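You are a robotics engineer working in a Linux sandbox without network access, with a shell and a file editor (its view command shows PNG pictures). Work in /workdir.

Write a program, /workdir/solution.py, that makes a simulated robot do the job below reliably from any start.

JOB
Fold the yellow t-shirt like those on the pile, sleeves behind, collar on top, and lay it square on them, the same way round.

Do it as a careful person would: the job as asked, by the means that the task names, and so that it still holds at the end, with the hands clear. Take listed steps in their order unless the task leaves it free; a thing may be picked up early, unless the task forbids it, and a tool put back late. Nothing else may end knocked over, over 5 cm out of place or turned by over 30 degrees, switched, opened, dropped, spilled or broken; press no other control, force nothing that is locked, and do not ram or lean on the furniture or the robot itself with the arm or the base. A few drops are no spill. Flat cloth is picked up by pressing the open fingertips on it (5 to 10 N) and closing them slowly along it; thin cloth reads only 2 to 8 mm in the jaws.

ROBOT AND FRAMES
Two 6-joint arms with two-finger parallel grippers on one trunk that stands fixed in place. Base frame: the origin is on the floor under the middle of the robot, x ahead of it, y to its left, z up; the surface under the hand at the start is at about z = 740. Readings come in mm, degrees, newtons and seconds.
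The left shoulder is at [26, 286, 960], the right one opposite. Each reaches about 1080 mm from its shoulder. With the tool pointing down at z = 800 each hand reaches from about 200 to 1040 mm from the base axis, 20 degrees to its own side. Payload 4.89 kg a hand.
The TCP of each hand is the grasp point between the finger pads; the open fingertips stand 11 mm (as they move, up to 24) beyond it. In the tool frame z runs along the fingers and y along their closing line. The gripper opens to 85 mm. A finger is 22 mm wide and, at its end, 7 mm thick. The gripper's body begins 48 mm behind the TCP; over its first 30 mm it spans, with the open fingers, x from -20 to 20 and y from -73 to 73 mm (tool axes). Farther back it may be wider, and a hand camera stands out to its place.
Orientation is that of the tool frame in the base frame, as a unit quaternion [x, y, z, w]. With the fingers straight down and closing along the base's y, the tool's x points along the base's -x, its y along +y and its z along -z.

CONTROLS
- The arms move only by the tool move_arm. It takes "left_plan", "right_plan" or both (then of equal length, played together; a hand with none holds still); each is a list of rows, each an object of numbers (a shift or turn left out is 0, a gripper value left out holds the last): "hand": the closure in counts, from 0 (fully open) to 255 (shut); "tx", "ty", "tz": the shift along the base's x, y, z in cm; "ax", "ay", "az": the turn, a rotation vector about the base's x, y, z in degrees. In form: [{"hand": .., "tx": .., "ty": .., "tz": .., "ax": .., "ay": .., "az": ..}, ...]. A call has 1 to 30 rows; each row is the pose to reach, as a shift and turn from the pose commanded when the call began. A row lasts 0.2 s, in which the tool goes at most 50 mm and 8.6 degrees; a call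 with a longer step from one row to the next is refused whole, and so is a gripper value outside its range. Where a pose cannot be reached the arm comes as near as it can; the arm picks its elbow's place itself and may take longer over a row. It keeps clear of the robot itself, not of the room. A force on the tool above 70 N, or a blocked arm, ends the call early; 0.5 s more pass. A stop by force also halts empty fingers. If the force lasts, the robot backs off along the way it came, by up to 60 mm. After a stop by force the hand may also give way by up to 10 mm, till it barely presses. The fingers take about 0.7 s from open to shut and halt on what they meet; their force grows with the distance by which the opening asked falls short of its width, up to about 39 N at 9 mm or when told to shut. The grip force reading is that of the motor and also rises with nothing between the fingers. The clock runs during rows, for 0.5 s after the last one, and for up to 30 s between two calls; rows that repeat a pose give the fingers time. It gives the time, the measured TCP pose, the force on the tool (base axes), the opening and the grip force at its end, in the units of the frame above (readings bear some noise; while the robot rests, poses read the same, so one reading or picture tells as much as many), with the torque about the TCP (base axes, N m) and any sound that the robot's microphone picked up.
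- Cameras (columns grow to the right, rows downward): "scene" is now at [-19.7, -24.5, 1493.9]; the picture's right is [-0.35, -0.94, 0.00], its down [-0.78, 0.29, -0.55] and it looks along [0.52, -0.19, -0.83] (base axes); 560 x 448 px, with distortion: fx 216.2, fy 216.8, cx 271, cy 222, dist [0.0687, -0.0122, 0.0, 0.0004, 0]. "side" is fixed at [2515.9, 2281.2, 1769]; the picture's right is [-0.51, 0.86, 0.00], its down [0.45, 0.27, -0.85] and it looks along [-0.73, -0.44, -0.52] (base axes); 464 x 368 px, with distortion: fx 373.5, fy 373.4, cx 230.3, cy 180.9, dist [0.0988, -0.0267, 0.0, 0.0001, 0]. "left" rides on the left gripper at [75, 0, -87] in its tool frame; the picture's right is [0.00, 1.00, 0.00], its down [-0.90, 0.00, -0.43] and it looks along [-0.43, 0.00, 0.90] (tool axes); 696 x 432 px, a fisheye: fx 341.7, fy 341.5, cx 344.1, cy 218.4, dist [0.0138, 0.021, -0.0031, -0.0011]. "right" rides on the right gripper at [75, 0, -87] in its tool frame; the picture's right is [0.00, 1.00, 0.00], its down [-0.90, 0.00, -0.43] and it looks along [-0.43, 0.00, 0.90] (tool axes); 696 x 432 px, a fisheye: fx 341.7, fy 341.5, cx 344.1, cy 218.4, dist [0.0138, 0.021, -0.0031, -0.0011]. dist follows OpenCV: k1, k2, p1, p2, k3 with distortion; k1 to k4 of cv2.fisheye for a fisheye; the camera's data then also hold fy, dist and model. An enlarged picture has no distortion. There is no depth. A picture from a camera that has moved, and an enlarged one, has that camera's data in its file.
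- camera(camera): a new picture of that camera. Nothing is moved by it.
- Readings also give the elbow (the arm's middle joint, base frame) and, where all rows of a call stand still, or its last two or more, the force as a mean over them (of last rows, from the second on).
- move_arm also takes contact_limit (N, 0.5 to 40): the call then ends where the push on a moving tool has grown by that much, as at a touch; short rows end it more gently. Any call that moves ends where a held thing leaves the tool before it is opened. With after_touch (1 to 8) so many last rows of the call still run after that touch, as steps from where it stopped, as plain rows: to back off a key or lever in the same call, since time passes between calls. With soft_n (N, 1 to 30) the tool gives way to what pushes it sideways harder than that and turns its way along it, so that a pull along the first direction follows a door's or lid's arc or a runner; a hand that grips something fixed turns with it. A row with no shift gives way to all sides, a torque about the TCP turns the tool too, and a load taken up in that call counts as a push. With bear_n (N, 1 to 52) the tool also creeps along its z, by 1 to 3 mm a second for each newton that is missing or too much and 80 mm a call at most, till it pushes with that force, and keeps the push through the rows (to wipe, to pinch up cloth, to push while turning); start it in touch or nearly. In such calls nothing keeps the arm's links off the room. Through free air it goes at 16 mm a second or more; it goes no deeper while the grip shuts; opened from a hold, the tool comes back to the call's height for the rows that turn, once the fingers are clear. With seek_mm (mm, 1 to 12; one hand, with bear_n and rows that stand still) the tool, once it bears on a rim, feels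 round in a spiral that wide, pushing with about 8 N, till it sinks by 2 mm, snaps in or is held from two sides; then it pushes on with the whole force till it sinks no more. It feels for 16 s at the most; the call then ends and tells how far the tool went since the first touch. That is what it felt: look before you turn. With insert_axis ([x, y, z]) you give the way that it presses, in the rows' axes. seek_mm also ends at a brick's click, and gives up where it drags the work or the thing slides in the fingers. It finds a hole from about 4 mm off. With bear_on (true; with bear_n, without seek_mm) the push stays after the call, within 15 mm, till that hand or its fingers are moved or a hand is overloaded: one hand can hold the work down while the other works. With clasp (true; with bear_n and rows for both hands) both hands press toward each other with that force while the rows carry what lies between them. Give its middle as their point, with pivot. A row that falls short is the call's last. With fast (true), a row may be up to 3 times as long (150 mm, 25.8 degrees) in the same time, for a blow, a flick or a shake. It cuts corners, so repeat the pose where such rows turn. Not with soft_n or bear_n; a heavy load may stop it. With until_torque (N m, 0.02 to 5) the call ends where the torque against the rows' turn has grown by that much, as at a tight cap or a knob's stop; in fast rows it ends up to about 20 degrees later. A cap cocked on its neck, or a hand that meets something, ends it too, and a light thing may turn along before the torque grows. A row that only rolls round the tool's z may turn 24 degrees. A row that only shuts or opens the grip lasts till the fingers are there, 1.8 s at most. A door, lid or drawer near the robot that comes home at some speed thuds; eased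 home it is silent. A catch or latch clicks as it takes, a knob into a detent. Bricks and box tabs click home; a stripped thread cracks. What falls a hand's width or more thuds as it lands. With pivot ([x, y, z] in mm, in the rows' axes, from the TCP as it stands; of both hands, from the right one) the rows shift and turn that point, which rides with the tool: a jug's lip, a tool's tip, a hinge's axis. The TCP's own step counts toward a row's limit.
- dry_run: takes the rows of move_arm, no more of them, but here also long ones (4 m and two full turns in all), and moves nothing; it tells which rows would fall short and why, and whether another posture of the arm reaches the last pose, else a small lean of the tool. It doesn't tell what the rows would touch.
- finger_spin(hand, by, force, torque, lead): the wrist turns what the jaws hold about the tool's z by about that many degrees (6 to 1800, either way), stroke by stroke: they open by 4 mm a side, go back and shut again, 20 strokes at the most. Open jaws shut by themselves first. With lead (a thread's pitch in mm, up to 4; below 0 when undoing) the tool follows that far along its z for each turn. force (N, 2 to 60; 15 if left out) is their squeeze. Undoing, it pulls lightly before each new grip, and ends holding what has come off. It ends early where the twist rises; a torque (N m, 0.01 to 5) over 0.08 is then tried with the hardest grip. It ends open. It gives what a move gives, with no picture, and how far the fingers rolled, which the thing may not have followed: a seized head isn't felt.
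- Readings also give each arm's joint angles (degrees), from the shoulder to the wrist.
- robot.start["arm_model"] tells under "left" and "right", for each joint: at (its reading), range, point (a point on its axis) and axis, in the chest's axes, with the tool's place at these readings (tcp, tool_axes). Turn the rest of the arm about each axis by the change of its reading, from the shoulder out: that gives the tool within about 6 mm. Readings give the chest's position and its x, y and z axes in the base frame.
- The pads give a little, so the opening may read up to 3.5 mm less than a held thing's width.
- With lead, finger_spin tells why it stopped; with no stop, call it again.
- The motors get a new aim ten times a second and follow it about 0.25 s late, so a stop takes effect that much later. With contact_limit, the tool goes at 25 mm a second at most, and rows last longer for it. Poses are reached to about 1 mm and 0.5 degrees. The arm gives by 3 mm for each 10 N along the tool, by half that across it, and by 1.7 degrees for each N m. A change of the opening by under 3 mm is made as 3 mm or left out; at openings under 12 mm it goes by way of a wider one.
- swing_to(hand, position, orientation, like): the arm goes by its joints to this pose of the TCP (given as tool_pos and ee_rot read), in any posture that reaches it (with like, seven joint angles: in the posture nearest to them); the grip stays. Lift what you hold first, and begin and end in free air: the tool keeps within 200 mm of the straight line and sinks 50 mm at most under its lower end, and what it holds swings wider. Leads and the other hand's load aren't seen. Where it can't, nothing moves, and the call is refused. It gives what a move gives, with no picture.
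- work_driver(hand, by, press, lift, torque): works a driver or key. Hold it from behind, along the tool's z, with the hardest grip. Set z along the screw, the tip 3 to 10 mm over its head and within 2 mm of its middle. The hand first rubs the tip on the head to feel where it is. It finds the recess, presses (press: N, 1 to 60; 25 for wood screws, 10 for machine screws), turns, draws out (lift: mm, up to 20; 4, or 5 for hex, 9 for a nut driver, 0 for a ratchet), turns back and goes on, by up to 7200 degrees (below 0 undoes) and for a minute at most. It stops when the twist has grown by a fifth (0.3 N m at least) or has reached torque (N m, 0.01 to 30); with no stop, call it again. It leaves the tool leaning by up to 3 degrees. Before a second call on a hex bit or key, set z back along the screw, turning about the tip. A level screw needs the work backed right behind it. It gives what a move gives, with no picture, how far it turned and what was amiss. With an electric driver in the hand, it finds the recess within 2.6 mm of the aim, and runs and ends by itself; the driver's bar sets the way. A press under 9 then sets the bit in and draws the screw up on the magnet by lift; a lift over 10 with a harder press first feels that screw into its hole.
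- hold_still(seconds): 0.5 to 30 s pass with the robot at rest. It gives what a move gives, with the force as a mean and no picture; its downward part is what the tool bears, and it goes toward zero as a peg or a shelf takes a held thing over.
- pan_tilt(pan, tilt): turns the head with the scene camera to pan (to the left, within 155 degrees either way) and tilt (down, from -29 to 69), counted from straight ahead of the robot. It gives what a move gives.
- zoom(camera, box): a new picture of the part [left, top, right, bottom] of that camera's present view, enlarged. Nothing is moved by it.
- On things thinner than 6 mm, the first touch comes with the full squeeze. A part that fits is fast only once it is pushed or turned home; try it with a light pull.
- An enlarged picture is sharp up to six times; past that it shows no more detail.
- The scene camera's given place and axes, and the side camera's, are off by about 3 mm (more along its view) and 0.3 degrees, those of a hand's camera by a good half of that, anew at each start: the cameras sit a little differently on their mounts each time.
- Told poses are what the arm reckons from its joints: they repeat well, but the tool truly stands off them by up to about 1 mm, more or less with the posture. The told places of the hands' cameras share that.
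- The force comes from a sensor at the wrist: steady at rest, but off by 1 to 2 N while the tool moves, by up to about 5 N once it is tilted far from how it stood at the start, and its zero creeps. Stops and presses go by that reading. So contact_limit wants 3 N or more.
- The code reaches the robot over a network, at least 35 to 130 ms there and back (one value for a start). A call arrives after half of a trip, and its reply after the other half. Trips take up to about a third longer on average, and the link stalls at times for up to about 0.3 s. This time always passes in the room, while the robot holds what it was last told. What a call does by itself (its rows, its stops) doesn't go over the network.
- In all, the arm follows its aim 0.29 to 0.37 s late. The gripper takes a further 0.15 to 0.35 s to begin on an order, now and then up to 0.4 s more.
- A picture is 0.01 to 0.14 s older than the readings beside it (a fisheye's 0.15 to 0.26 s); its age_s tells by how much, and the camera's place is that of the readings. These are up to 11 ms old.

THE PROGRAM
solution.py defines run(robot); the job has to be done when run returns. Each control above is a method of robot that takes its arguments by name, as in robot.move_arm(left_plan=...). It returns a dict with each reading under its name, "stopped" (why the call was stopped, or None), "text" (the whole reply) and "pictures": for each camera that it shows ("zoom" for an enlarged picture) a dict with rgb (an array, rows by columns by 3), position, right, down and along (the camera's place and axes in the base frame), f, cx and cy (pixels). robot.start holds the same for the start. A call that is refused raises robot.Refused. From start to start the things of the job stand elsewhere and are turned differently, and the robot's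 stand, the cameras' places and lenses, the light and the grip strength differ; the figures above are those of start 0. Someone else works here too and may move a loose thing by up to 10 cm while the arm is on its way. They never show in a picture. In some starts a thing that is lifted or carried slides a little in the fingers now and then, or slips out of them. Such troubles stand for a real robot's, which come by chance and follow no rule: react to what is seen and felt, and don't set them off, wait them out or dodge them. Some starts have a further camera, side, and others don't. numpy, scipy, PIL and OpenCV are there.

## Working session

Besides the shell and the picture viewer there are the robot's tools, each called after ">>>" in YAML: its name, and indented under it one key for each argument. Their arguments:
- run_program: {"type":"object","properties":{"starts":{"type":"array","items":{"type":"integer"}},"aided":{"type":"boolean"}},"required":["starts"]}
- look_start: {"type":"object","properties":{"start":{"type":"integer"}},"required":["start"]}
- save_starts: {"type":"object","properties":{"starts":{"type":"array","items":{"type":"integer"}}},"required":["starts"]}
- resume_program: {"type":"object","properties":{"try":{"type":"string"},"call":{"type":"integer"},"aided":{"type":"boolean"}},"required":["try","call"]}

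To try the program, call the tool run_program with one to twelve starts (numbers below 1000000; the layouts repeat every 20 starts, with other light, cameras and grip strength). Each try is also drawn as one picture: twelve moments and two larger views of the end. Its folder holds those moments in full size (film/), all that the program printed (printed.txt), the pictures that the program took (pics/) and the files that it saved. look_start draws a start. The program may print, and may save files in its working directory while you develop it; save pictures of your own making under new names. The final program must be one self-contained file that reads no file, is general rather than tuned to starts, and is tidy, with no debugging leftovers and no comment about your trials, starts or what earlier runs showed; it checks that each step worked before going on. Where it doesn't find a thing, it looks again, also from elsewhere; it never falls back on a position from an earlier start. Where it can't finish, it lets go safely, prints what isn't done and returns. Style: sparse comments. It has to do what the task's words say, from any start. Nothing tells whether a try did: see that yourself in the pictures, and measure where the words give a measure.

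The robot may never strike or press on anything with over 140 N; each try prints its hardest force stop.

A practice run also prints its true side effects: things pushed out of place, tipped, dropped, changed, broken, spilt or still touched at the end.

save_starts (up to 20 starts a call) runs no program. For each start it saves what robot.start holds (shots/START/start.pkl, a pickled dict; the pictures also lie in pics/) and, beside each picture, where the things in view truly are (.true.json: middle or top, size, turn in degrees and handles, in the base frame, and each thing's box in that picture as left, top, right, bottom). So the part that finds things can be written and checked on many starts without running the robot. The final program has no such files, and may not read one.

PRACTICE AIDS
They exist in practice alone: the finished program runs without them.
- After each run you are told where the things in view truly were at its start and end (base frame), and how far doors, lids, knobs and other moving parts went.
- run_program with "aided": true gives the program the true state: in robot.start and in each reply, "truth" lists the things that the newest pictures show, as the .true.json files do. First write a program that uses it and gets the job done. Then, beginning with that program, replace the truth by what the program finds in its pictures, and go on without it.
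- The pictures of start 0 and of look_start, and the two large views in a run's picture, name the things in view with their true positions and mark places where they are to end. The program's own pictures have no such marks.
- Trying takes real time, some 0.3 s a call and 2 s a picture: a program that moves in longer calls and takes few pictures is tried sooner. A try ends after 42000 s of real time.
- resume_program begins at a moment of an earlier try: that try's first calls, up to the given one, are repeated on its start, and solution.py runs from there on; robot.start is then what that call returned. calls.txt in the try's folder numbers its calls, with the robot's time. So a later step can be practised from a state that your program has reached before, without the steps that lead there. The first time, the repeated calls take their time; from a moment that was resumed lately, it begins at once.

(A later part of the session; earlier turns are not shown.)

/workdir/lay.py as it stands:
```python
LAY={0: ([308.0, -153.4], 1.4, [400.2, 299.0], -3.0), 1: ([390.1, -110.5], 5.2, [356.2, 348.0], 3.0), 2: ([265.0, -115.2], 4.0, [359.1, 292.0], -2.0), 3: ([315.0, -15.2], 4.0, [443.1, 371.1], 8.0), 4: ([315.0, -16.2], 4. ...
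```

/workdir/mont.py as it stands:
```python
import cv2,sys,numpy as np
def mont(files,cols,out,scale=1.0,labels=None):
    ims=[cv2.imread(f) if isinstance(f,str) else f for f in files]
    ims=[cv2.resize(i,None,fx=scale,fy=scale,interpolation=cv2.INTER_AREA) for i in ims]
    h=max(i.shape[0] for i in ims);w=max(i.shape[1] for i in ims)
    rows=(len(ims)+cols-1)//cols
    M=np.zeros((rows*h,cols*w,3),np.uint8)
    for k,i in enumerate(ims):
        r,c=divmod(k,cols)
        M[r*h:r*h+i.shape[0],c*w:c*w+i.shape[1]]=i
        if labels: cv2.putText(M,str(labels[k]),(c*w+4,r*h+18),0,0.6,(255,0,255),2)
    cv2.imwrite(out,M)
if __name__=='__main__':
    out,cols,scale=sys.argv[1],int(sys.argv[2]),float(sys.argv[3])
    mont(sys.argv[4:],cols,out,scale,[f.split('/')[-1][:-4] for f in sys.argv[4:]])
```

View /workdir/v/b.png

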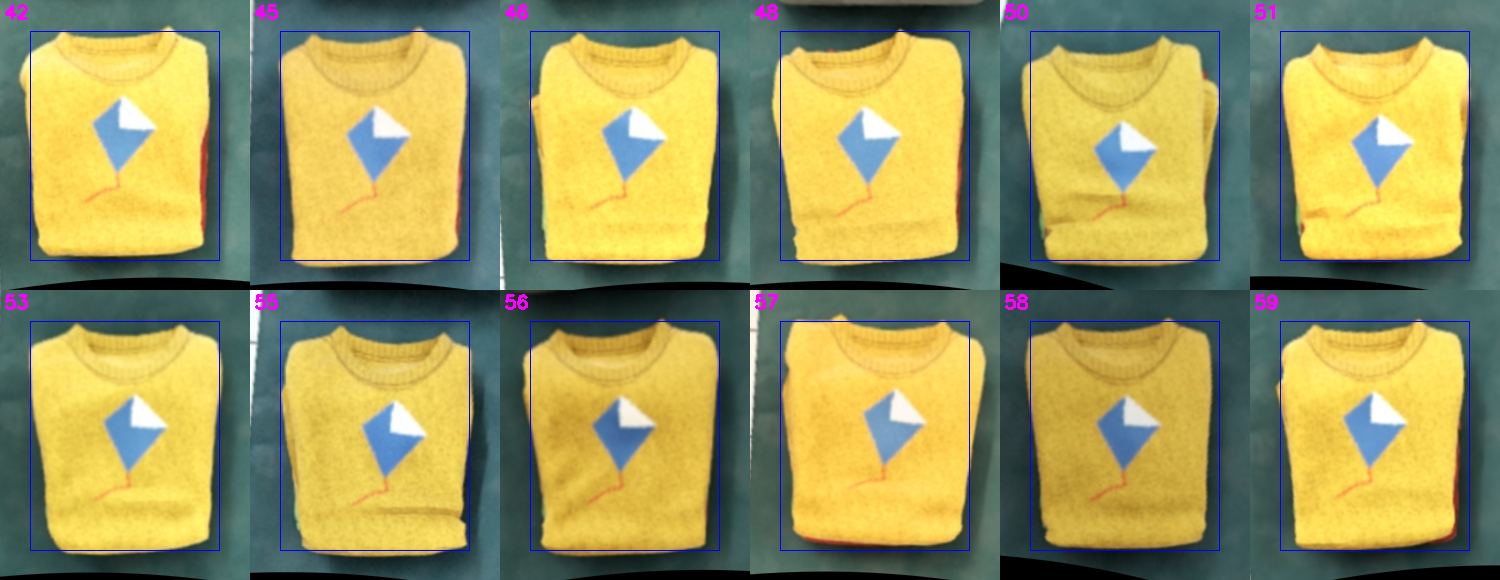

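```bash
cd /workdir && ls && cmp final.py solution.py && wc -l solution.py && sed -n 1,430p solution.py
```

```text
arm.py
core.py
dev.py
dry1.py
dry2.py
e1.py
e2.py
e3.py
e4.py
fake.py
final.py
final_014.py
ids.py
job.py
job_007.py
job_009.py
lay.py
lib.py
m1.py
m2.py
m3.py
m4.py
m5.py
m6.py
mock.py
mont.py
pics
replay.py
runs
shots
sol_010.py
solution.py
start0
t1.py
t10.py
t11.py
t2.py
t3.py
t4.py
t5.py
t6.py
t7.py
t8.py
t9.py
v
var.py
847 solution.py
"""Folds a t-shirt that lies back up and lays it, collar up, on the pile beside it.

Both sides are folded in, then the hem is folded up to the collar. The packet is taken
by the corners of that fold and laid down toward the robot, which turns it over.
"""
import cv2
import numpy as np
from scipy.spatial import cKDTree
from scipy.spatial.transform import Rotation as Rot

HANDS = ("left", "right")
SIDE = {"left": 1, "right": -1}
TABLE = 740.0
FIELD = ((120, -700), (1050, 750))
TIP = 24.0  # fingertips beyond the TCP, jaws nearly shut
Z = np.array([0.0, 0.0, 1.0])
DOWN = Rot.from_quat([0, 1, 0, 0])
VIEWS = ((0, 330), (0, 560), (25, 560), (-25, 560))  # head pan, parked hands' distance aside

CUFF_PLACE = 0.56  # along the cuff, from its outer corner
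CUFF_LEAN = 53
CUFF_YAW = 10
CUFF_PULL = 14
CUFF_HEIGHT = 17
SIDE_SLACK = 0.65
SIDE_INSET = 5
CROSS_INSET = 2
CORNER_INSET = 22
TOW_HEIGHT, TOW_SLACK = 85, 22
TAIL_DRAG = -10


class Trouble(Exception):
    """The job can't go on."""


class Missed(Trouble):
    """The step may be tried again after a new look."""


class Unclear(Missed):
    """A picture doesn't show what was looked for."""


class Stopped(Trouble):
    """A move ended early."""


# ---------------------------------------------------------------- geometry

def unit(v):
    return np.asarray(v, float) / np.linalg.norm(v)


def turn(axis, degrees):
    return Rot.from_rotvec(unit(axis) * degrees, degrees=True)


def upright(closing, like):
    """Fingers down, closing along `closing`, the tool's y on the side of `like`."""
    y = unit(closing) * np.sign(np.dot(closing, like))
    return Rot.from_matrix(np.column_stack([np.cross(y, -Z), y, -Z]))


def pose(tip, rot, width):
    return np.asarray(tip, float) - rot.apply([0, 0, TIP]), rot, width


class Frame:
    """Axes on the table: u at `angle` from the base's x, v to the left of it."""

    def __init__(self, origin, angle):
        self.origin = np.array([origin[0], origin[1], TABLE])
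        self.angle = (angle + 180) % 360 - 180
        self.u = turn(Z, angle).apply([1, 0, 0])
        self.v = np.cross(Z, self.u)

    def at(self, u, v, height=0.0):
        return self.origin + u * self.u + v * self.v + height * Z

    def moved(self, u, v, angle=0.0):
        return Frame(self.at(u, v), self.angle + angle)

    def local(self, points):
        return (np.asarray(points)[..., :2] - self.origin[:2]) @ np.array([self.u[:2], self.v[:2]]).T

    def world(self, uv):
        return self.origin[:2] + np.asarray(uv) @ np.array([self.u[:2], self.v[:2]])


# ---------------------------------------------------------------- pictures

def project(pic, points):
    d = np.asarray(points, float) - pic["position"]
    x, y, z = d @ pic["right"], d @ pic["down"], d @ pic["along"]
    k = pic.get("dist")
    if pic.get("model") == "fisheye":
        r = np.hypot(x, y) + 1e-9
        t = np.arctan2(r, z)
        g = t * (1 + k[0] * t**2 + k[1] * t**4 + k[2] * t**6 + k[3] * t**8) / r
        a, b, seen = x * g, y * g, t < 1.05
    else:
        a, b = x / np.maximum(z, 1), y / np.maximum(z, 1)
        r2 = a * a + b * b
        seen = (z > 1) & (r2 < 3.2)
        if k is not None and len(k) == 5:
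            g = 1 + k[0] * r2 + k[1] * r2**2 + k[4] * r2**3
            a, b = (a * g + 2 * k[2] * a * b + k[3] * (r2 + 2 * a * a),
                    b * g + 2 * k[3] * a * b + k[2] * (r2 + 2 * b * b))
    return (np.where(seen, pic["cx"] + pic["f"] * a, -1e4),
            np.where(seen, pic["cy"] + pic.get("fy", pic["f"]) * b, -1e4))


def sample(pic, points):
    col, row = project(pic, points)
    smooth = cv2.GaussianBlur(np.ascontiguousarray(pic["rgb"]), (0, 0), 0.7)
    return cv2.remap(smooth, col.astype(np.float32), row.astype(np.float32), cv2.INTER_LINEAR)


def coloured(rgb, colour):
    r, g, b = cv2.split(rgb.astype(np.float32))
    hue = (g - b) / np.maximum(r - b, 1)
    if colour == "yellow":
        return (r > 45) & (b < 0.62 * r) & (hue > 0.42) & (g < 1.06 * r)
    return (r > 45) & (b < 0.68 * r) & (hue < 0.35) & (g < 0.68 * r)


class Plan:
    """A picture redrawn as seen from above on the level z, at 1 mm a pixel."""

    def __init__(self, pic, z, low, high):
        self.low = np.floor(low[:2])
        x, y = np.meshgrid(np.arange(self.low[0], high[0]), np.arange(self.low[1], high[1]))
        self.rgb = sample(pic, np.stack([x, y, np.full_like(x, z)], -1))

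    def cells(self, points):
        cell = np.rint(points[..., :2] - self.low).astype(int)
        return cell[..., 1], cell[..., 0]

    def outline(self, colour):
        mask = cv2.morphologyEx(coloured(self.rgb, colour).astype(np.uint8), cv2.MORPH_OPEN, np.ones((3, 3)))
        mask = cv2.morphologyEx(mask, cv2.MORPH_CLOSE, np.ones((5, 5)))
        found = cv2.findContours(mask, cv2.RETR_EXTERNAL, cv2.CHAIN_APPROX_NONE)[0]
        best = max(found, key=cv2.contourArea, default=None)
        if best is None or cv2.contourArea(best) < 12000:
            raise Unclear(f"no {colour} shirt in view")
        return best[:, 0] + self.low

    def strays(self, colour, outline, margin):
        """The area of that colour which lies more than `margin` outside the outline."""
        known = np.zeros(self.rgb.shape[:2], np.uint8)
        corners = [np.rint(outline - self.low).astype(np.int32)]
        cv2.fillPoly(known, corners, 1)
        cv2.polylines(known, corners, True, 1, 2 * margin)
        outside = coloured(self.rgb, colour) & (self.rgb[..., 0] > 110) & (known == 0)
        return int(cv2.morphologyEx(outside.astype(np.uint8), cv2.MORPH_OPEN, np.ones((7, 7))).sum())


# ---------------------------------------------------------------- shapes

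def centroid(outline):
    m = cv2.moments(outline.astype(np.float32))
    return np.array([m["m10"], m["m01"]]) / m["m00"]


def fit_line(along, across):
    """across = slope * along + offset, with stray points left out."""
    if len(along) < 30:
        raise Unclear("an edge is too short")
    keep = np.ones(len(along), bool)
    for _ in range(4):
        line = np.polyfit(along[keep], across[keep], 1)
        miss = np.abs(across - np.polyval(line, along))
        keep = miss < max(1.5, 2.5 * np.median(miss))
    return line


def register(model, outline, frame):
    """Moves `frame` so that its points `model` lie on the outline; also gives the share that fits."""
    tree = cKDTree(outline)
    for reach in np.geomspace(80, 5, 40):
        dist, near = tree.query(frame.world(model))
        use = dist <= max(reach, np.percentile(dist, 40))
        a, b = model[use], outline[near[use]]
        h = (a - a.mean(0)).T @ (b - b.mean(0))
        angle = np.degrees(np.arctan2(h[0, 1] - h[1, 0], h[0, 0] + h[1, 1]))
        frame = Frame(b.mean(0) - Frame((0, 0), angle).world(a.mean(0)), angle)
    return frame, np.mean(tree.query(frame.world(model))[0] < 6)


class Shirt:
    """The shirt lying open: u runs from the collar's tips to the hem."""

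    def __init__(self, outline):
        middle, tree = centroid(outline), cKDTree(outline)

        def lopsided(angle):
            f = Frame(middle, angle)
            return np.mean(tree.query(f.world(f.local(outline[::4]) * [1, -1]))[0])

        angle = min(np.arange(-90, 90, 2.0), key=lopsided)
        angle = min(angle + np.arange(-2, 2, 0.1), key=lopsided)
        if lopsided(angle) > 4:
            raise Unclear("the shirt doesn't show whole and flat")
        uv = Frame(middle, angle).local(outline)
        if uv[np.argmax(np.abs(uv[:, 1])), 0] > 0:
            angle, uv = angle + 180, -uv
        self.frame = Frame(middle, angle).moved(uv[:, 0].min(), 0)
        self.outline = outline
        self.edge = uv = self.frame.local(outline)
        u, v = uv[:, 0], np.abs(uv[:, 1])
        self.length = np.percentile(u, 90)
        self.half = np.median(v[(u > 0.6 * self.length) & (u < 0.9 * self.length)])
        corners = []
        for side in (1, -1):
            sleeve = uv[side * uv[:, 1] > self.half + 15] * [1, side]
            if len(sleeve) < 20:
                raise Unclear("the sleeves aren't spread out")
            corners.append([sleeve[np.argmax(sleeve @ [-0.25, 1])], sleeve[np.argmax(sleeve @ [1, 0.25])]])
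        self.cuff = np.mean(corners, 0)


class Packet:
    """Folded cloth: u runs along its middle, from its straight end to the collar."""

    def __init__(self, outline, angle=None):
        middle, (a, b), slant = cv2.minAreaRect(outline.astype(np.float32))
        if angle is None:
            angle = slant if a > b else slant + 90
            if Frame(middle, angle).local(centroid(outline))[0] > 0:
                angle += 180
        f = Frame(middle, angle)
        for _ in range(3):
            u, v = f.local(outline).T
            mid = (u > u.min() + 0.12 * np.ptp(u)) & (u < u.min() + 0.83 * np.ptp(u))
            left, right = (fit_line(u[k], v[k]) for k in (mid & (v > v.mean()), mid & (v < v.mean())))
            slope, offset = (left + right) / 2
            start = np.median(u[(np.abs(v - offset) < 55) & (u < u.mean())])
            f = f.moved(start, offset + slope * start, np.degrees(np.arctan(slope)))
        self.frame, self.outline = f, outline
        self.length = f.local(outline)[:, 0].max()
        self.width = np.polyval(left - right, self.length / 2)
        self.fill = cv2.contourArea(outline.astype(np.float32)) / (a * b)

    @property
    def middle(self):
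        return self.frame.at(self.length / 2, 0)


# ---------------------------------------------------------------- arms

def counts(width):
    return int(round(np.clip(255 * (1 - width / 85), 0, 255)))


class Arms:
    """Plays paths of (TCP position, orientation, opening) and keeps the last readings."""

    def __init__(self, robot):
        self.robot = robot
        self.state = robot.start
        self.settled = False

    def note(self, reply):
        if "left_tool_pos" in reply:
            self.state = reply
        return reply

    def pos(self, hand):
        return np.array(self.state[hand + "_tool_pos"], float)

    def rot(self, hand):
        return Rot.from_quat(self.state[hand + "_ee_rot"])

    def holding(self):
        return [h for h in HANDS if 0.8 < self.state[h + "_grip_width"] < 20]

    def plans(self, paths):
        plans = {}
        for hand, path in paths.items():
            plans[hand + "_plan"] = rows = []
            for p, r, width in path:
                step = np.r_[(p - self.pos(hand)) / 10, (r * self.rot(hand).inv()).as_rotvec(degrees=True)]
                rows.append(dict(zip(("tx", "ty", "tz", "ax", "ay", "az"), step.round(3).tolist())))
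                if width is not None:
                    rows[-1]["hand"] = counts(width)
        return plans

    def divide(self, paths, step):
        at = {h: (self.pos(h), self.rot(h)) for h in paths}
        fine = {h: [] for h in paths}
        for goals in zip(*paths.values()):
            goal = dict(zip(paths, goals))
            shift = {h: goal[h][0] - at[h][0] for h in paths}
            spin = {h: (goal[h][1] * at[h][1].inv()).as_rotvec(degrees=True) for h in paths}
            n = int(np.ceil(max(max(np.linalg.norm(shift[h]) / step, np.linalg.norm(spin[h]) / 8.2, 1)
                                for h in paths)))
            for h in paths:
                fine[h] += [(at[h][0] + shift[h] * t, Rot.from_rotvec(spin[h] * t, degrees=True) * at[h][1],
                             goal[h][2]) for t in np.arange(1, n + 1) / n]
            at = goal
        return fine

    def reaches(self, paths):
        return "every row is in reach" in self.robot.dry_run(**self.plans(paths))["text"]

    def play(self, paths, step=46):
        fine = self.divide(paths, step)
        for i in range(0, max(map(len, fine.values())), 30):
            part = {h: path[i:i + 30] for h, path in fine.items()}
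            reply = self.note(self.robot.move_arm(**self.plans(part)))
            self.settled = False
            short = max(np.linalg.norm(self.pos(h) - path[-1][0]) for h, path in part.items())
            if reply["stopped"] or short > 15:
                raise Stopped(reply["stopped"] or f"a move ended {short:.0f} mm short")

    def travel(self, paths):
        """Goes through free air; where the arms would meet, one goes before the other."""
        if len(paths) > 1 and not self.reaches(paths):
            first = next((h for h in paths if self.reaches({h: paths[h]})), None)
            if first:
                self.play({first: paths[first]})
                paths = {h: path for h, path in paths.items() if h != first}
        self.play(paths)

    def settle(self):
        """Pictures are older than their readings, so the arms must have been at rest for a while."""
        if not self.settled:
            self.note(self.robot.hold_still(seconds=0.5))
            self.settled = True

    def haul(self, paths, step=46):
        """Plays paths with cloth in the jaws. Gives the row at which a hand lost it, else None."""
        before = self.holding()
        try:
            self.play(paths, step)
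        except Stopped:
            if self.holding() == before:
                raise
        if self.holding() == before:
            return None
        hand, path = next(iter(paths.items()))
        return int(np.argmin([np.linalg.norm(p[0] - self.pos(hand)) for p in path]))

    def haul_on(self, paths, step=46):
        """The same, but goes on to the end with whatever is still held."""
        while (row := self.haul(paths, step)) is not None:
            paths = {h: path[row:] for h, path in paths.items()}

    def bear(self, rows, force=7):
        self.note(self.robot.move_arm(**{h + "_plan": r for h, r in rows.items()}, bear_n=force))

    def park(self, aside=VIEWS[0][1]):
        places = {h: np.array([600.0, SIDE[h] * aside, 1010.0]) for h in HANDS}
        if paths := {h: [(p, DOWN, None)] for h, p in places.items() if np.linalg.norm(self.pos(h) - p) > 5}:
            self.travel(paths)


# ---------------------------------------------------------------- eyes

class Eyes:
    def __init__(self, robot, arms):
        self.robot, self.arms = robot, arms
        self.pan = None
        self.head_error = np.zeros(3)

    def corrected(self, pic):
        return dict(pic, position=pic["position"] + self.head_error)

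    def head(self):
        return self.corrected(self.arms.note(self.robot.camera(camera="scene"))["pictures"]["scene"])

    def hand(self, hand):
        """The hand camera's picture, with the fingers' part blacked out."""
        self.arms.settle()
        pic = dict(self.arms.note(self.robot.camera(camera=hand))["pictures"][hand])
        pic["rgb"] = pic["rgb"].copy()
        pic["rgb"][int(pic["cy"]) + 28:] = 0
        return pic

    def from_above(self, point):
        self.arms.play({"left": [(np.array([point[0] + 15, point[1], TABLE + 345]), DOWN, 85)]})
        return self.hand("left")

    def outline(self, colour, z):
        wide = self.head()
        rough = Plan(wide, z, *FIELD).outline(colour)
        low, high = rough.min(0) - 35, rough.max(0) + 35
        col, row = project(wide, [[x, y, z] for x in (low[0], high[0]) for y in (low[1], high[1])])
        rows, cols = wide["rgb"].shape[:2]
        box = np.clip([col.min(), row.min(), col.max(), row.max()], 0, [cols, rows, cols, rows])
        close = self.robot.zoom(camera="scene", box=[int(b) for b in box])["pictures"]["zoom"]
        return Plan(self.corrected(close), z, low, high).outline(colour)

    def find(self, colour, height, read):
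        """Looks in one way after another, till `read` makes sense of the outline."""
        for pan, aside in VIEWS:
            self.arms.park(aside)
            if pan != self.pan:
                self.arms.note(self.robot.pan_tilt(pan=pan, tilt=52))
                self.pan = pan
            try:
                return read(self.outline(colour, TABLE + height))
            except Unclear as reason:
                last = reason
        raise last

    def calibrate(self, shirt):
        """Corrects the head camera's place by a hand camera's view of the same outline."""
        f, outline = shirt.frame, shirt.outline
        hand = "left" if f.origin[1] > -20 else "right"
        self.arms.play({hand: [(f.at(125, 0, 400), upright(f.v, [0, 1, 0]), None)]})
        plan = Plan(self.hand(hand), TABLE + 3, outline.min(0) - 130, outline.max(0) + 130)
        seen = plan.outline("yellow")
        blind = cv2.dilate((plan.rgb.max(2) == 0).astype(np.uint8), np.ones((15, 15)))
        seen = seen[blind[plan.cells(seen)] == 0]
        scale, shift, tree = 1.0, np.zeros(2), cKDTree(outline)
        for _ in range(80):
            miss, near = tree.query((seen - shift) / scale)
            a, b = outline[near] - outline[near].mean(0), seen - seen.mean(0)
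            scale = np.sum(a * b) / np.sum(a * a)
            shift = seen.mean(0) - scale * outline[near].mean(0)
        eye = self.head()["position"]
        error = np.r_[eye[:2] * scale + shift, TABLE + (eye[2] - TABLE) * scale] - eye
        if np.linalg.norm(error) > 30 or np.median(miss) > 3:
            raise Missed("the head's and the hand's view of the shirt don't agree")
        self.head_error += error

    def pile(self):
        """The pile's top shirt and the height of its top, from two views of the left hand."""
```

```bash
cd /workdir && sed -n 430,900p solution.py
```

```text
        """The pile's top shirt and the height of its top, from two views of the left hand."""
        middle = self.find("red", 30, centroid)
        views = [self.from_above(middle + [0, side]) for side in (70, -70)]

        def outlines(z):
            return [Plan(pic, z, middle - 230, middle + 230).outline("red") for pic in views]

        levels = TABLE + np.array([20, 50])
        apart = [np.subtract(*map(centroid, outlines(z)))[1] for z in levels]
        z = levels[0] - apart[0] * np.ptp(levels) / (apart[1] - apart[0])
        if not TABLE + 5 < z < TABLE + 120:
            raise Missed("the two views of the pile don't agree")
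        other, pile = map(Packet, outlines(z))
        if pile.fill < 0.8 or np.abs(pile.frame.local(other.frame.origin)).max() > 10:
            raise Missed("the pile doesn't show whole")
        return pile, z + 7 - TABLE

    def edge_offset(self, hand, grip):
        """How far the cloth's edge under the hand lies beyond where it was expected."""
        plan = Plan(self.hand(hand), TABLE + grip.thick, grip.edge - 70, grip.edge + 70)
        cloth = coloured(plan.rgb, "yellow")
        toward_camera = grip.rot.apply([1, 0, 0])
        steps = np.arange(-25, 26)
        found = []
        for aside in range(-6, 13, 2):
            on = cloth[plan.cells(grip.edge + aside * toward_camera + np.outer(steps, grip.normal))]
            if on[:4].all() and not on[-4:].any():
                found.append(steps[on].max())
        if len(found) < 5:
            raise Missed("the cloth's edge isn't under the hand")
        return np.median(found)


def hanging_skew(pic, frame, height):
    """The angle in degrees by which the packet, held at `height` over `frame`, hangs to the left."""
    v, drop = np.meshgrid(np.arange(-150.0, 151), [120.0, 135, 150])
    cloth = coloured(sample(pic, frame.at(12, v[..., None], height - drop[..., None])), "yellow")
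    middles = [(v[0, on].min() + v[0, on].max()) / 2 for on in cloth if on.sum() > 120]
    return np.degrees(np.clip(np.median(middles), -14, 14) / 135) if middles else 0.0


# ---------------------------------------------------------------- grips and paths

class Grip:
    """A pinch at an edge: one finger `bite` inside it, the other on the table beside it."""

    def __init__(self, edge, normal, rot, bite=28, thick=2):
        self.edge, self.normal, self.rot = np.array(edge, float), unit(normal), rot
        self.bite, self.thick = bite, thick

    @property
    def width(self):
        return self.bite + 12.5

    @property
    def held(self):
        return self.edge - self.bite * self.normal

    def above(self, height):
        low_corner = 11 * abs(self.rot.apply([1, 0, 0])[2])
        middle = self.held + self.normal * self.width / 2
        return pose(middle + Z * (height + self.thick + low_corner), self.rot, self.width)

    def closing_rows(self):
        """Shuts slowly, with the inner finger kept where it is."""
        rows = []
        for width in [*np.linspace(self.width, 13, 5)[1:], 0, 0, 0]:
            shift = -self.normal * (self.width - max(width, 4)) / 20
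            rows.append({"hand": counts(width), "tx": shift[0], "ty": shift[1]})
        return rows


def corner_rot(frame, hand):
    """For two hands side by side: closing along u, wrists and cameras leaning apart."""
    return turn(frame.u, -SIDE[hand] * 10) * upright(frame.u, SIDE[hand] * frame.u)


def fold_path(grip, line, out, rows, slack, height, pull=0, lean=0, yaw=0, roll=0):
    """Carries the pinched cloth in a low arch over a line, to its mirror image."""
    reach = (grip.held - line) @ out
    foot = grip.held - reach * out
    path = []
    for t in np.arange(1, rows + 1) / rows:
        s = 1 - 2 * t
        rise = reach * (np.hypot(1, slack) - np.hypot(s, slack)) + height * min(1, 4 * t)
        rot = turn(out, roll * t) * turn(Z, yaw * t) * grip.rot
        rot = turn(np.cross(out, Z), lean * max(0, (t - 0.3) / 0.7)) * rot
        path.append(pose(foot + out * (reach * s + pull * t) + Z * rise, rot, 0))
    return path


def way_out(p, rot, away):
    """Opens with the lower finger kept still, and draws back from under the cloth."""
    y, back = rot.apply([0, 1, 0]), rot.apply([0, 0, -1])
    p = p + 14 * y * y[2]
    flat = away * (8 + 28 * max(0, back @ away))
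    steps = ((0, 1, 28), (0, 1, 28), (0.3, 3, 28), (0.65, 9, 28), (1, 22, 28), (1, 60, 45), (1, 100, 55))
    return [(p + flat * s + Z * z, rot, width) for s, z, width in steps]


# ---------------------------------------------------------------- the job

class Job:
    def __init__(self, robot):
        self.arms = Arms(robot)
        self.eyes = Eyes(robot, self.arms)
        self.pile, self.pile_height = None, 0
        self.shirt = self.frame = None
        self.to_do = ["folding the sides in", "folding the shirt across", "laying it square on the pile"]

    def work(self):
        self.attempt(self.survey)
        self.attempt(self.measure_pile)
        side = self.attempt(self.fold_first_side)
        first_line = self.attempt(self.check_side, side, -side)
        self.attempt(self.fold_second_side, -side, first_line)
        self.attempt(self.check_side, -side, 0)
        self.to_do.pop(0)
        self.attempt(self.fold_across)
        self.to_do.pop(0)
        self.attempt(self.stack)
        self.check_result()
        self.to_do.pop(0)
        self.arms.park()

    def attempt(self, step, *args):
        for tries_left in (3, 2, 1, 0):
            try:
                return step(*args)
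            except Missed as reason:
                if not tries_left:
                    raise
                print(f"Trying again: {reason}.")
                self.let_go()

    def let_go(self):
        """Sets down what is held, opens the hands and parks them."""
        arms = self.arms
        if held := arms.holding():
            drop = min(arms.pos(h)[2] for h in held) - (TABLE + self.pile_height + 50)
            if drop > 0:
                arms.play({h: [(arms.pos(h) - drop * Z, arms.rot(h), 0)] for h in held}, 30)
        if low := [h for h in HANDS if arms.pos(h)[2] < TABLE + 160]:
            steps = ((8, None), (8, 45), (8, 45), (110, 55))
            arms.play({h: [(arms.pos(h) + z * Z, arms.rot(h), w) for z, w in steps] for h in low})
        arms.park()

    # looking

    def survey(self):
        self.eyes.calibrate(self.eyes.find("yellow", 3, Shirt))

    def measure_pile(self):
        self.pile, self.pile_height = self.eyes.pile()

    @property
    def side_line(self):
        return self.pile.width / 2 - SIDE_INSET

    def locate(self, open_side):
        """Finds the partly folded shirt by its collar, its hem and the side still open, if any."""
        edge = self.shirt.edge
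        model = edge[(np.abs(edge[:, 1]) < 60) | (open_side * edge[:, 1] > 0)][::3]

        def read(outline):
            u, v = self.frame.local(outline).T
            collar = v[u < u.min() + 25]
            guesses = self.frame, self.frame.moved(u.min(), (collar.min() + collar.max()) / 2)
            frame, share = max((register(model, outline, f) for f in guesses), key=lambda fit: fit[1])
            if share < 0.45:
                raise Unclear("the shirt has lost its shape")
            self.frame = frame
            return outline

        return self.eyes.find("yellow", 3 if open_side else 5, read)

    def find_packet(self, height):
        def read(outline):
            packet = Packet(outline, self.frame.angle + 180)
            if packet.fill < 0.7:
                raise Unclear("the folded shirt has lost its shape")
            return packet

        packet = self.eyes.find("yellow", height, read)
        self.frame = packet.frame.moved(packet.length, 0, 180)
        return packet

    # handling cloth

    def pinch(self, grips, outline):
        arms = self.arms
        arms.travel({h: [g.above(100), g.above(58)] for h, g in grips.items()})
        if Plan(self.eyes.head(), TABLE + 5, *FIELD).strays("yellow", outline, 14) > 500:
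            raise Missed("the shirt has been moved")
        for _ in range(3):
            for h, g in grips.items():
                g.edge += self.eyes.edge_offset(h, g) * g.normal
            arms.play({h: [g.above(z) for z in (35, 12, 2)] for h, g in grips.items()})
            arms.bear({h: [{"tz": 0.0}] * 3 for h in grips})
            arms.bear({h: g.closing_rows() for h, g in grips.items()})
            grips = {h: g for h, g in grips.items() if h not in arms.holding()}
            if not grips:
                return
            for g in grips.values():
                g.bite += 4
            arms.play({h: [(arms.pos(h) + 15 * Z, g.rot, None), g.above(58), g.above(58)] for h, g in grips.items()})
        raise Missed("the fingers didn't catch the cloth")

    def in_reach(self, paths, away):
        """Whether the paths can be followed, with room to spare for letting go at their end."""
        return self.arms.reaches({h: p + way_out(*p[-1][:2], 1.5 * away)[-3::2] for h, p in paths.items()})

    def first_in_reach(self, options, away):
        for paths in options:
            if self.in_reach(paths, away):
                return paths
        raise Trouble("a fold is out of the arms' reach")

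    def release(self, hands, away):
        arms = self.arms
        back, up = ({h: way_out(arms.pos(h), arms.rot(h), d) for h in hands} for d in (away, 0 * away))
        arms.play(back if arms.reaches(back) else up)

    def haul_or_undo(self, paths, rows):
        """Where a hand loses the cloth within the first `rows` rows, the other lays it back."""
        row = self.arms.haul(paths)
        if row is None:
            return
        if row < rows:
            self.arms.haul_on({h: p[row::-1] for h, p in paths.items()})
            raise Missed("the cloth slipped from the fingers")
        self.arms.haul_on({h: p[row:] for h, p in paths.items()})

    # the sides

    def side_grips(self, f, side):
        shirt = self.shirt
        hem_hand, cuff_hand = HANDS[::side]
        cuff = shirt.cuff[1] - shirt.cuff[0]
        u, v = shirt.cuff[0] + CUFF_PLACE * cuff
        normal = cuff[0] * side * f.v - cuff[1] * f.u
        return {hem_hand: Grip(f.at(shirt.length - 30, side * shirt.half), side * f.v, upright(f.v, f.v)),
                cuff_hand: Grip(f.at(u, side * v), normal, upright(normal, f.v))}

    def room_needed(self, side):
        """How far the shirt has to go toward the other side for both hands to get at this one."""
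        for shift in range(0, 165, 15):
            grips = self.side_grips(self.frame.moved(0, side * (12 - shift)), side)
            gap = min(np.linalg.norm(self.pile.outline - g.edge[:2], axis=1).min() for g in grips.values())
            if gap > 42 and self.arms.reaches({h: [g.above(100), g.above(0)] for h, g in grips.items()}):
                break
        return shift

    def fold_first_side(self):
        self.shirt = self.eyes.find("yellow", 3, Shirt)
        self.frame = self.shirt.frame
        if abs(self.frame.angle) > 50 or abs(self.pile.frame.angle) > 50:
            raise Trouble("the shirt or the pile lies the wrong way round for these arms")
        room = {side: self.room_needed(side) for side in (-1, 1)}
        side = -1 if room[-1] == 0 else 1
        tow = room[-side] + 10 if room[-side] else 0
        self.fold_side(side, self.shirt.outline, self.side_line, CUFF_HEIGHT, tow)
        return side

    def fold_second_side(self, side, first_line):
        outline = self.locate(side)
        line = self.side_line + np.clip((first_line - self.side_line) / 2, -5, 8)
        self.fold_side(side, outline, line, CUFF_HEIGHT + 4)

    def fold_side(self, side, outline, line, height, tow=0):
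        """Folds the side and its sleeve in; before that it may tow the whole shirt by them."""
        hem_hand, cuff_hand = HANDS[::side]
        out = side * self.frame.v
        grips = self.side_grips(self.frame, side)
        self.pinch(grips, outline)
        if tow:
            steps = ((-4, 25), (-TOW_SLACK, TOW_HEIGHT), (tow - TOW_SLACK, TOW_HEIGHT))
            self.arms.haul_on({h: [pose(g.held + out * s + Z * z, g.rot, 0) for s, z in steps]
                               for h, g in grips.items()}, 24)
            self.frame = self.frame.moved(0, side * tow)
            for g in grips.values():
                g.edge += out * tow
        line, begin = self.frame.at(0, side * line), 3 if tow else 0
        options = ({hem_hand: fold_path(grips[hem_hand], line, out, 14, SIDE_SLACK, 13, roll=-side * roll)[begin:],
                    cuff_hand: fold_path(grips[cuff_hand], line, out, 14, SIDE_SLACK, height, CUFF_PULL,
                                         CUFF_LEAN * share, side * CUFF_YAW)[begin:]}
                   for share in (1, 0.75, 0.5, 0) for roll in (0, 15, 30))
        self.arms.haul_on(self.first_in_reach(options, -out))
        self.release(grips, -out)

    def check_side(self, side, open_side):
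        """Gives the place of the side's fold; a part that stayed outside is folded in first."""
        outline = self.locate(open_side)
        f = self.frame
        u, v = (f.local(outline) * [1, side]).T
        if v.max() < self.side_line + 48:
            return np.median(v[(v > 0) & (u > 0.2 * u.max()) & (u < 0.9 * u.max())])
        place = np.clip(u[np.argmax(v)], 45, u.max() - 28)
        out = side * f.v
        grip = Grip(f.at(place, side * v[np.abs(u - place) < 3].max()), out, upright(f.v, f.v))
        hand = next((h for h in HANDS[::side] if self.arms.reaches({h: [grip.above(100), grip.above(0)]})), None)
        if hand is None:
            raise Trouble("a part that sticks out is out of reach")
        self.pinch({hand: grip}, outline)
        line = f.at(0, side * self.side_line)
        options = ({hand: fold_path(grip, line, out, 12, SIDE_SLACK, CUFF_HEIGHT, lean=lean)} for lean in (30, 0))
        self.arms.haul_on(self.first_in_reach(options, -out))
        self.release([hand], -out)
        raise Missed("a part of the side stayed outside")

    # the cross fold

    def corner_grips(self, packet, bite, thick):
        f, spread = self.frame, self.side_line - CORNER_INSET
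        return {h: Grip(f.at(packet.length, SIDE[h] * spread), f.u, corner_rot(f, h), bite, thick) for h in HANDS}

    def fold_across(self):
        strip = self.find_packet(5)
        if strip.length < self.pile.length + 50:
            return
        f = self.frame
        grips = self.corner_grips(strip, 32, 5)
        self.pinch(grips, strip.outline)
        line = f.at(self.pile.length - CROSS_INSET, 0)
        options = ({h: fold_path(g, line, f.u, 20, 0.25, 20, 16, lean) for h, g in grips.items()}
                   for lean in (40, 28, 16, 0))
        self.haul_or_undo(self.first_in_reach(options, -f.u), 14)
        self.release(HANDS, -f.u)
        if self.find_packet(9).length > self.pile.length + 50:
            raise Missed("the cross fold didn't stay")

    # onto the pile

    def both_hands(self, stations):
        """Paths that hold the packet's fold at each (frame, u, height, lean)."""
        spread = self.side_line - CORNER_INSET + 1
        return {h: [pose(f.at(u, SIDE[h] * spread, height), turn(f.v, -lean) * corner_rot(f, h), 0)
                    for f, u, height, lean in stations] for h in HANDS}

    def follow_pile(self, pic):
        """Takes up a move of the pile, as seen by the head while the hands are full."""
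        pile = self.pile
        plan = Plan(pic, TABLE + self.pile_height - 8, pile.middle - 290, pile.middle + 290)
        if plan.strays("red", pile.outline, 18) < 900:
            return
        seen = plan.outline("red")
        model = pile.frame.local(pile.outline)
        guess = Frame(pile.frame.origin[:2] + centroid(seen) - centroid(pile.outline), pile.frame.angle)
        frame, share = register(model[::3], seen, guess)
        if share < 0.4:
            raise Unclear("the pile has been moved out of view")
        pile.frame, pile.outline = frame, frame.world(model)

    def stack(self):
        self.measure_pile()
        packet = self.find_packet(9)
        f, bite = self.frame, 30
        self.pinch(self.corner_grips(packet, bite, 7), packet.outline)

        hang = packet.length - bite
        clear = hang + self.pile_height + 35
        lift = [(f, hang * (1 - 0.8 * t), hang * t + 25 * min(1, 3 * t), 0) for t in np.arange(1, 9) / 8]
        lift = self.both_hands([(f, hang, 12, 0), *lift, (f, 0.2 * hang, clear, 0)])
        self.haul_or_undo(lift, 10)
        try:
            self.arms.settle()
            pic = self.eyes.head()
            self.follow_pile(pic)
            skew = hanging_skew(pic, f.moved(0.2 * hang, 0), clear)
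            end = self.pile.frame.moved((self.pile.length - packet.length) / 2 + bite - 3, 0, -0.7 * skew)
            over, down = self.way_to_pile(end, hang, clear)
        except Trouble:
            self.arms.haul_on({h: p[::-1] for h, p in lift.items()})
            raise
        self.arms.haul_on(over, 30)
        self.arms.haul_on({h: p[:5] for h, p in down.items()})
        self.arms.haul_on({h: p[5:] for h, p in down.items()})
        self.release(HANDS, -end.u)

    def way_to_pile(self, end, hang, clear):
        """Brings the packet over the pile's far edge, and from there down toward the robot."""
        far, top = hang + TAIL_DRAG, self.pile_height
        for pitch in (55, 45, 35, 65, 25):
            over = self.both_hands([(end, far - 50, clear, pitch), (end, far, hang + top + 15, pitch)])
            if not self.arms.reaches(over):
                continue
            for lean in range(30, -21, -10):
                down = self.both_hands([(end, far * (1 - t), top + hang * (1 - t) + 22 * t,
                                         pitch + (lean - pitch) * t) for t in np.linspace(0, 1, 15)])
                if self.in_reach({h: over[h] + down[h] for h in HANDS}, -end.u):
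                    return over, down
        raise Trouble("the pile is out of the arms' reach")

    def check_result(self):
        pile = self.pile
        self.arms.park()
        plan = Plan(self.eyes.from_above(pile.middle), TABLE + self.pile_height + 16,
                    pile.middle - 230, pile.middle + 230)
        packet = Packet(plan.outline("yellow"), pile.frame.angle)
        ours, theirs = pile.frame.local(packet.outline), pile.frame.local(pile.outline)
        gaps = np.r_[theirs.min(0) - ours.min(0), ours.max(0) - theirs.max(0)]
        twist = packet.frame.angle - pile.frame.angle
        print(f"The shirt measures {packet.length:.0f} x {packet.width:.0f} mm, the pile {pile.length:.0f} x "
              f"{pile.width:.0f} mm; edges within {np.abs(gaps).max():.0f} mm, turned by {twist:.0f} degrees.")
        if np.abs(gaps).max() > 25 or abs(twist) > 10:
            raise Trouble("the shirt lies off the pile's edges")


def run(robot):
    job = Job(robot)
    try:
        job.work()
    except (Trouble, robot.Refused) as reason:
        print(f"Stopped: {reason}. Not done: {', '.join(job.to_do) or 'parking the hands'}.")
        try:
            job.let_go()
        except (Trouble, robot.Refused) as reason:
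            print(f"The hands couldn't be cleared: {reason}.")
```

View /workdir/v/a.png

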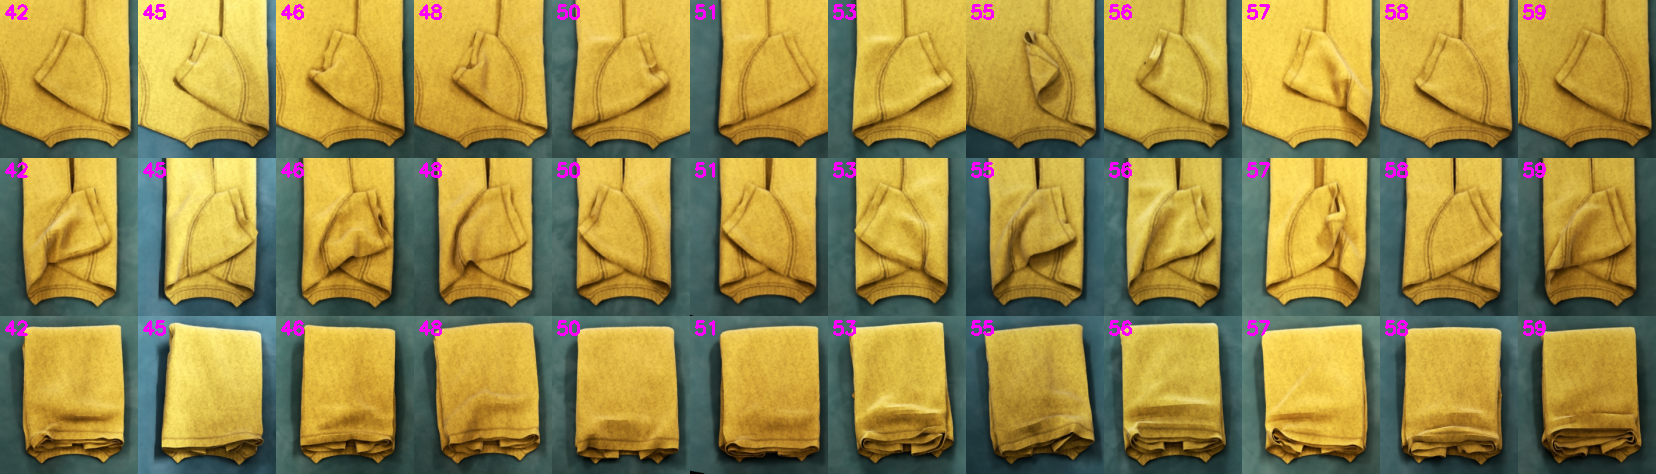

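```bash
cd /workdir && ls runs | tail -5 && ls runs/014* | head -30 && cat m5.py && cat replay.py
```

```text
014_start55
014_start56
014_start57
014_start58
014_start59
runs/014_start42:
calls.txt
film
film.png
pics
printed.txt
solution.py

runs/014_start45:
calls.txt
film
film.png
pics
printed.txt
solution.py

runs/014_start46:
calls.txt
film
film.png
pics
printed.txt
solution.py

runs/014_start48:
calls.txt
film
film.png
pics
printed.txt
"""final top view with the true pile box, and the head's views after each fold"""
import sys,glob,json
from final import *
from mont import mont
from lay import LAY
def load(p):
    d=json.load(open(p)); d={k:(np.array(v) if k in('position','right','down','along') else v) for k,v in d.items()}
    d['rgb']=cv2.imread(p[:-5]+'.png')[...,::-1].copy(); return d
def pics(run,s,cam): return [p for p in sorted(glob.glob(f'runs/{run}_start{s}/pics/*_{cam}.json')) if '/000_' not in p]
def ortho(pic,f,z,u0,u1,half):
    V,U=np.meshgrid(np.arange(half,-half,-1.),np.arange(u1,u0,-1.))
    return np.ascontiguousarray(sample(pic,f.at(U[...,None],V[...,None],z-740))[...,::-1])
if __name__=='__main__':
  run=sys.argv[1]; A=[];L=[]
  for s in sys.argv[2].split(','):
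    f=Frame(*LAY[int(s)%20][2:]); im=ortho(load(pics(run,s,'left')[-1]),f,798,-30,260,125)
    cv2.rectangle(im,(125-95,260-229),(125+94,260),(255,0,0),1); A.append(im);L.append(s)
  mont(A,6,'v/a.png',1,L)
"""replays a try's own pictures, in order, to its own program (ideal arms) and logs what it derived"""
import sys,glob,json,pickle,importlib.util,numpy as np,cv2,io,contextlib
from scipy.spatial.transform import Rotation as Rot
from m5 import load,ortho
from lay import LAY
def go(run,n,src=None):
    d=f'runs/{run}_start{n}'
    sp=importlib.util.spec_from_file_location('S',src or d+'/solution.py'); M=importlib.util.module_from_spec(sp); sp.loader.exec_module(M)
    out={'off':[]}
    class Robot:
        class Refused(Exception): pass
        def __init__(s):
            s.start=pickle.load(open(f'shots/{int(n)%20}/start.pkl','rb')); s.st={k:v for k,v in s.start.items() if k!='pictures'}
            s.P={c:[p for p in sorted(glob.glob(f'{d}/pics/*_{c}.json')) if '/000_' not in p] for c in('scene','zoom','left','right')}
        def reply(s,**k): return dict(s.st,stopped=None,text='',**k)
        def pan_tilt(s,**k): return s.reply()
        def hold_still(s,**k): return s.reply()
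        def dry_run(s,**k): return {'text':'every row is in reach'}
        def move_arm(s,bear_n=None,**k):
            assert len({len(v) for v in k.values()})==1
            for key,rows in k.items():
                h=key[:-5]; p0=np.array(s.st[h+'_tool_pos']); r0=Rot.from_quat(s.st[h+'_ee_rot']); pp,rp=p0,r0
                assert 1<=len(rows)<=30
                for r in rows:
                    p=p0+10*np.array([r.get(a,0) for a in('tx','ty','tz')]); q=Rot.from_rotvec([r.get(a,0) for a in('ax','ay','az')],degrees=True)*r0
                    assert np.linalg.norm(p-pp)<=50 and np.degrees((q*rp.inv()).magnitude())<=8.6; pp,rp=p,q
                    if 'hand' in r: s.st[h+'_grip_width']=max(4,85*(1-r['hand']/255))
                s.st[h+'_tool_pos']=list(p); s.st[h+'_ee_rot']=list(q.as_quat())
            return s.reply()
        def camera(s,camera):
            if not s.P[camera]: raise s.Refused('no more pictures')
            return s.reply(pictures={camera:load(s.P[camera].pop(0))})
        def zoom(s,camera,box): return s.camera('zoom')
    ROOM={0:(30,0),1:(60,0),4:(0,15),8:(0,15),10:(45,15),11:(60,0),12:(15,0),13:(105,0),18:(0,30)}
    r=Robot()
    # which side went first: the left hand is at the hem (far) for the left side
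    hov=load(r.P['right'][-4]) if len(r.P['right'])>=4 else None
    room=ROOM.get(int(n)%20,(0,0))
    if hov is not None: room=(0,room[1]) if hov['position'][0]>LAY[int(n)%20][0][0]+260 else (max(room[0],15),0)
    M.Job.room_needed=lambda s,side:room[side>0]
    def wrap(o,name,fn):
        old=getattr(o,name)
        def new(*a,**k): v=old(*a,**k); fn(v,*a); return v
        setattr(o,name,new)
    wrap(M,'hanging_skew',lambda v,*a:out.update(skew=round(v,1)))
    wrap(M.Eyes,'edge_offset',lambda v,*a:out['off'].append(int(v)))
    wrap(M.Job,'check_side',lambda v,*a:out.setdefault('side',[]).append(int(v)))
    wrap(M.Job,'find_packet',lambda v,*a:out.update(pk=(int(v.length),int(v.width),round(float(v.fill),2))))
    wrap(M.Plan,'strays',lambda v,*a:v and out.setdefault('stray',[]).append(v))
    pf=M.Frame(*LAY[int(n)%20][2:])
    wrap(M.Job,'measure_pile',lambda v,j:out.update(pile=(*[int(x) for x in pf.local(j.pile.middle)-[114.5,0]],round(float(j.pile.frame.angle-pf.angle),1),int(j.pile_height))))
    with contextlib.redirect_stdout(io.StringIO()) as f: M.run(r)
    im=ortho(load([p for p in sorted(glob.glob(f'{d}/pics/*_left.json'))][-1]),pf,798,-30,260,150)
    m=M.coloured(im[...,::-1],'yellow'); V=np.arange(150,-150,-1); U=np.arange(260,-30,-1)
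    if m.sum()>20000:
        out['mid']=[int((V[m[260-u]].max()+V[m[260-u]].min())/2) for u in(30,110,190)]
        out['w']=[int(np.ptp(V[m[260-u]])) for u in(30,110,190)]; out['v']=(int(V[m.any(0)].min()),int(V[m.any(0)].max())); out['u']=(int(U[m.any(1)].min()),int(U[m.any(1)].max()))
    t=f.getvalue()
    print(n,str(out).replace("'",'').replace(', ',',').replace('np.float64',''),'' if t.startswith('The shirt') else t[:90].replace('\n',' '))
if __name__=='__main__':
    for n in sys.argv[2].split(','): go(sys.argv[1],n,sys.argv[3] if len(sys.argv)>3 else None)
```

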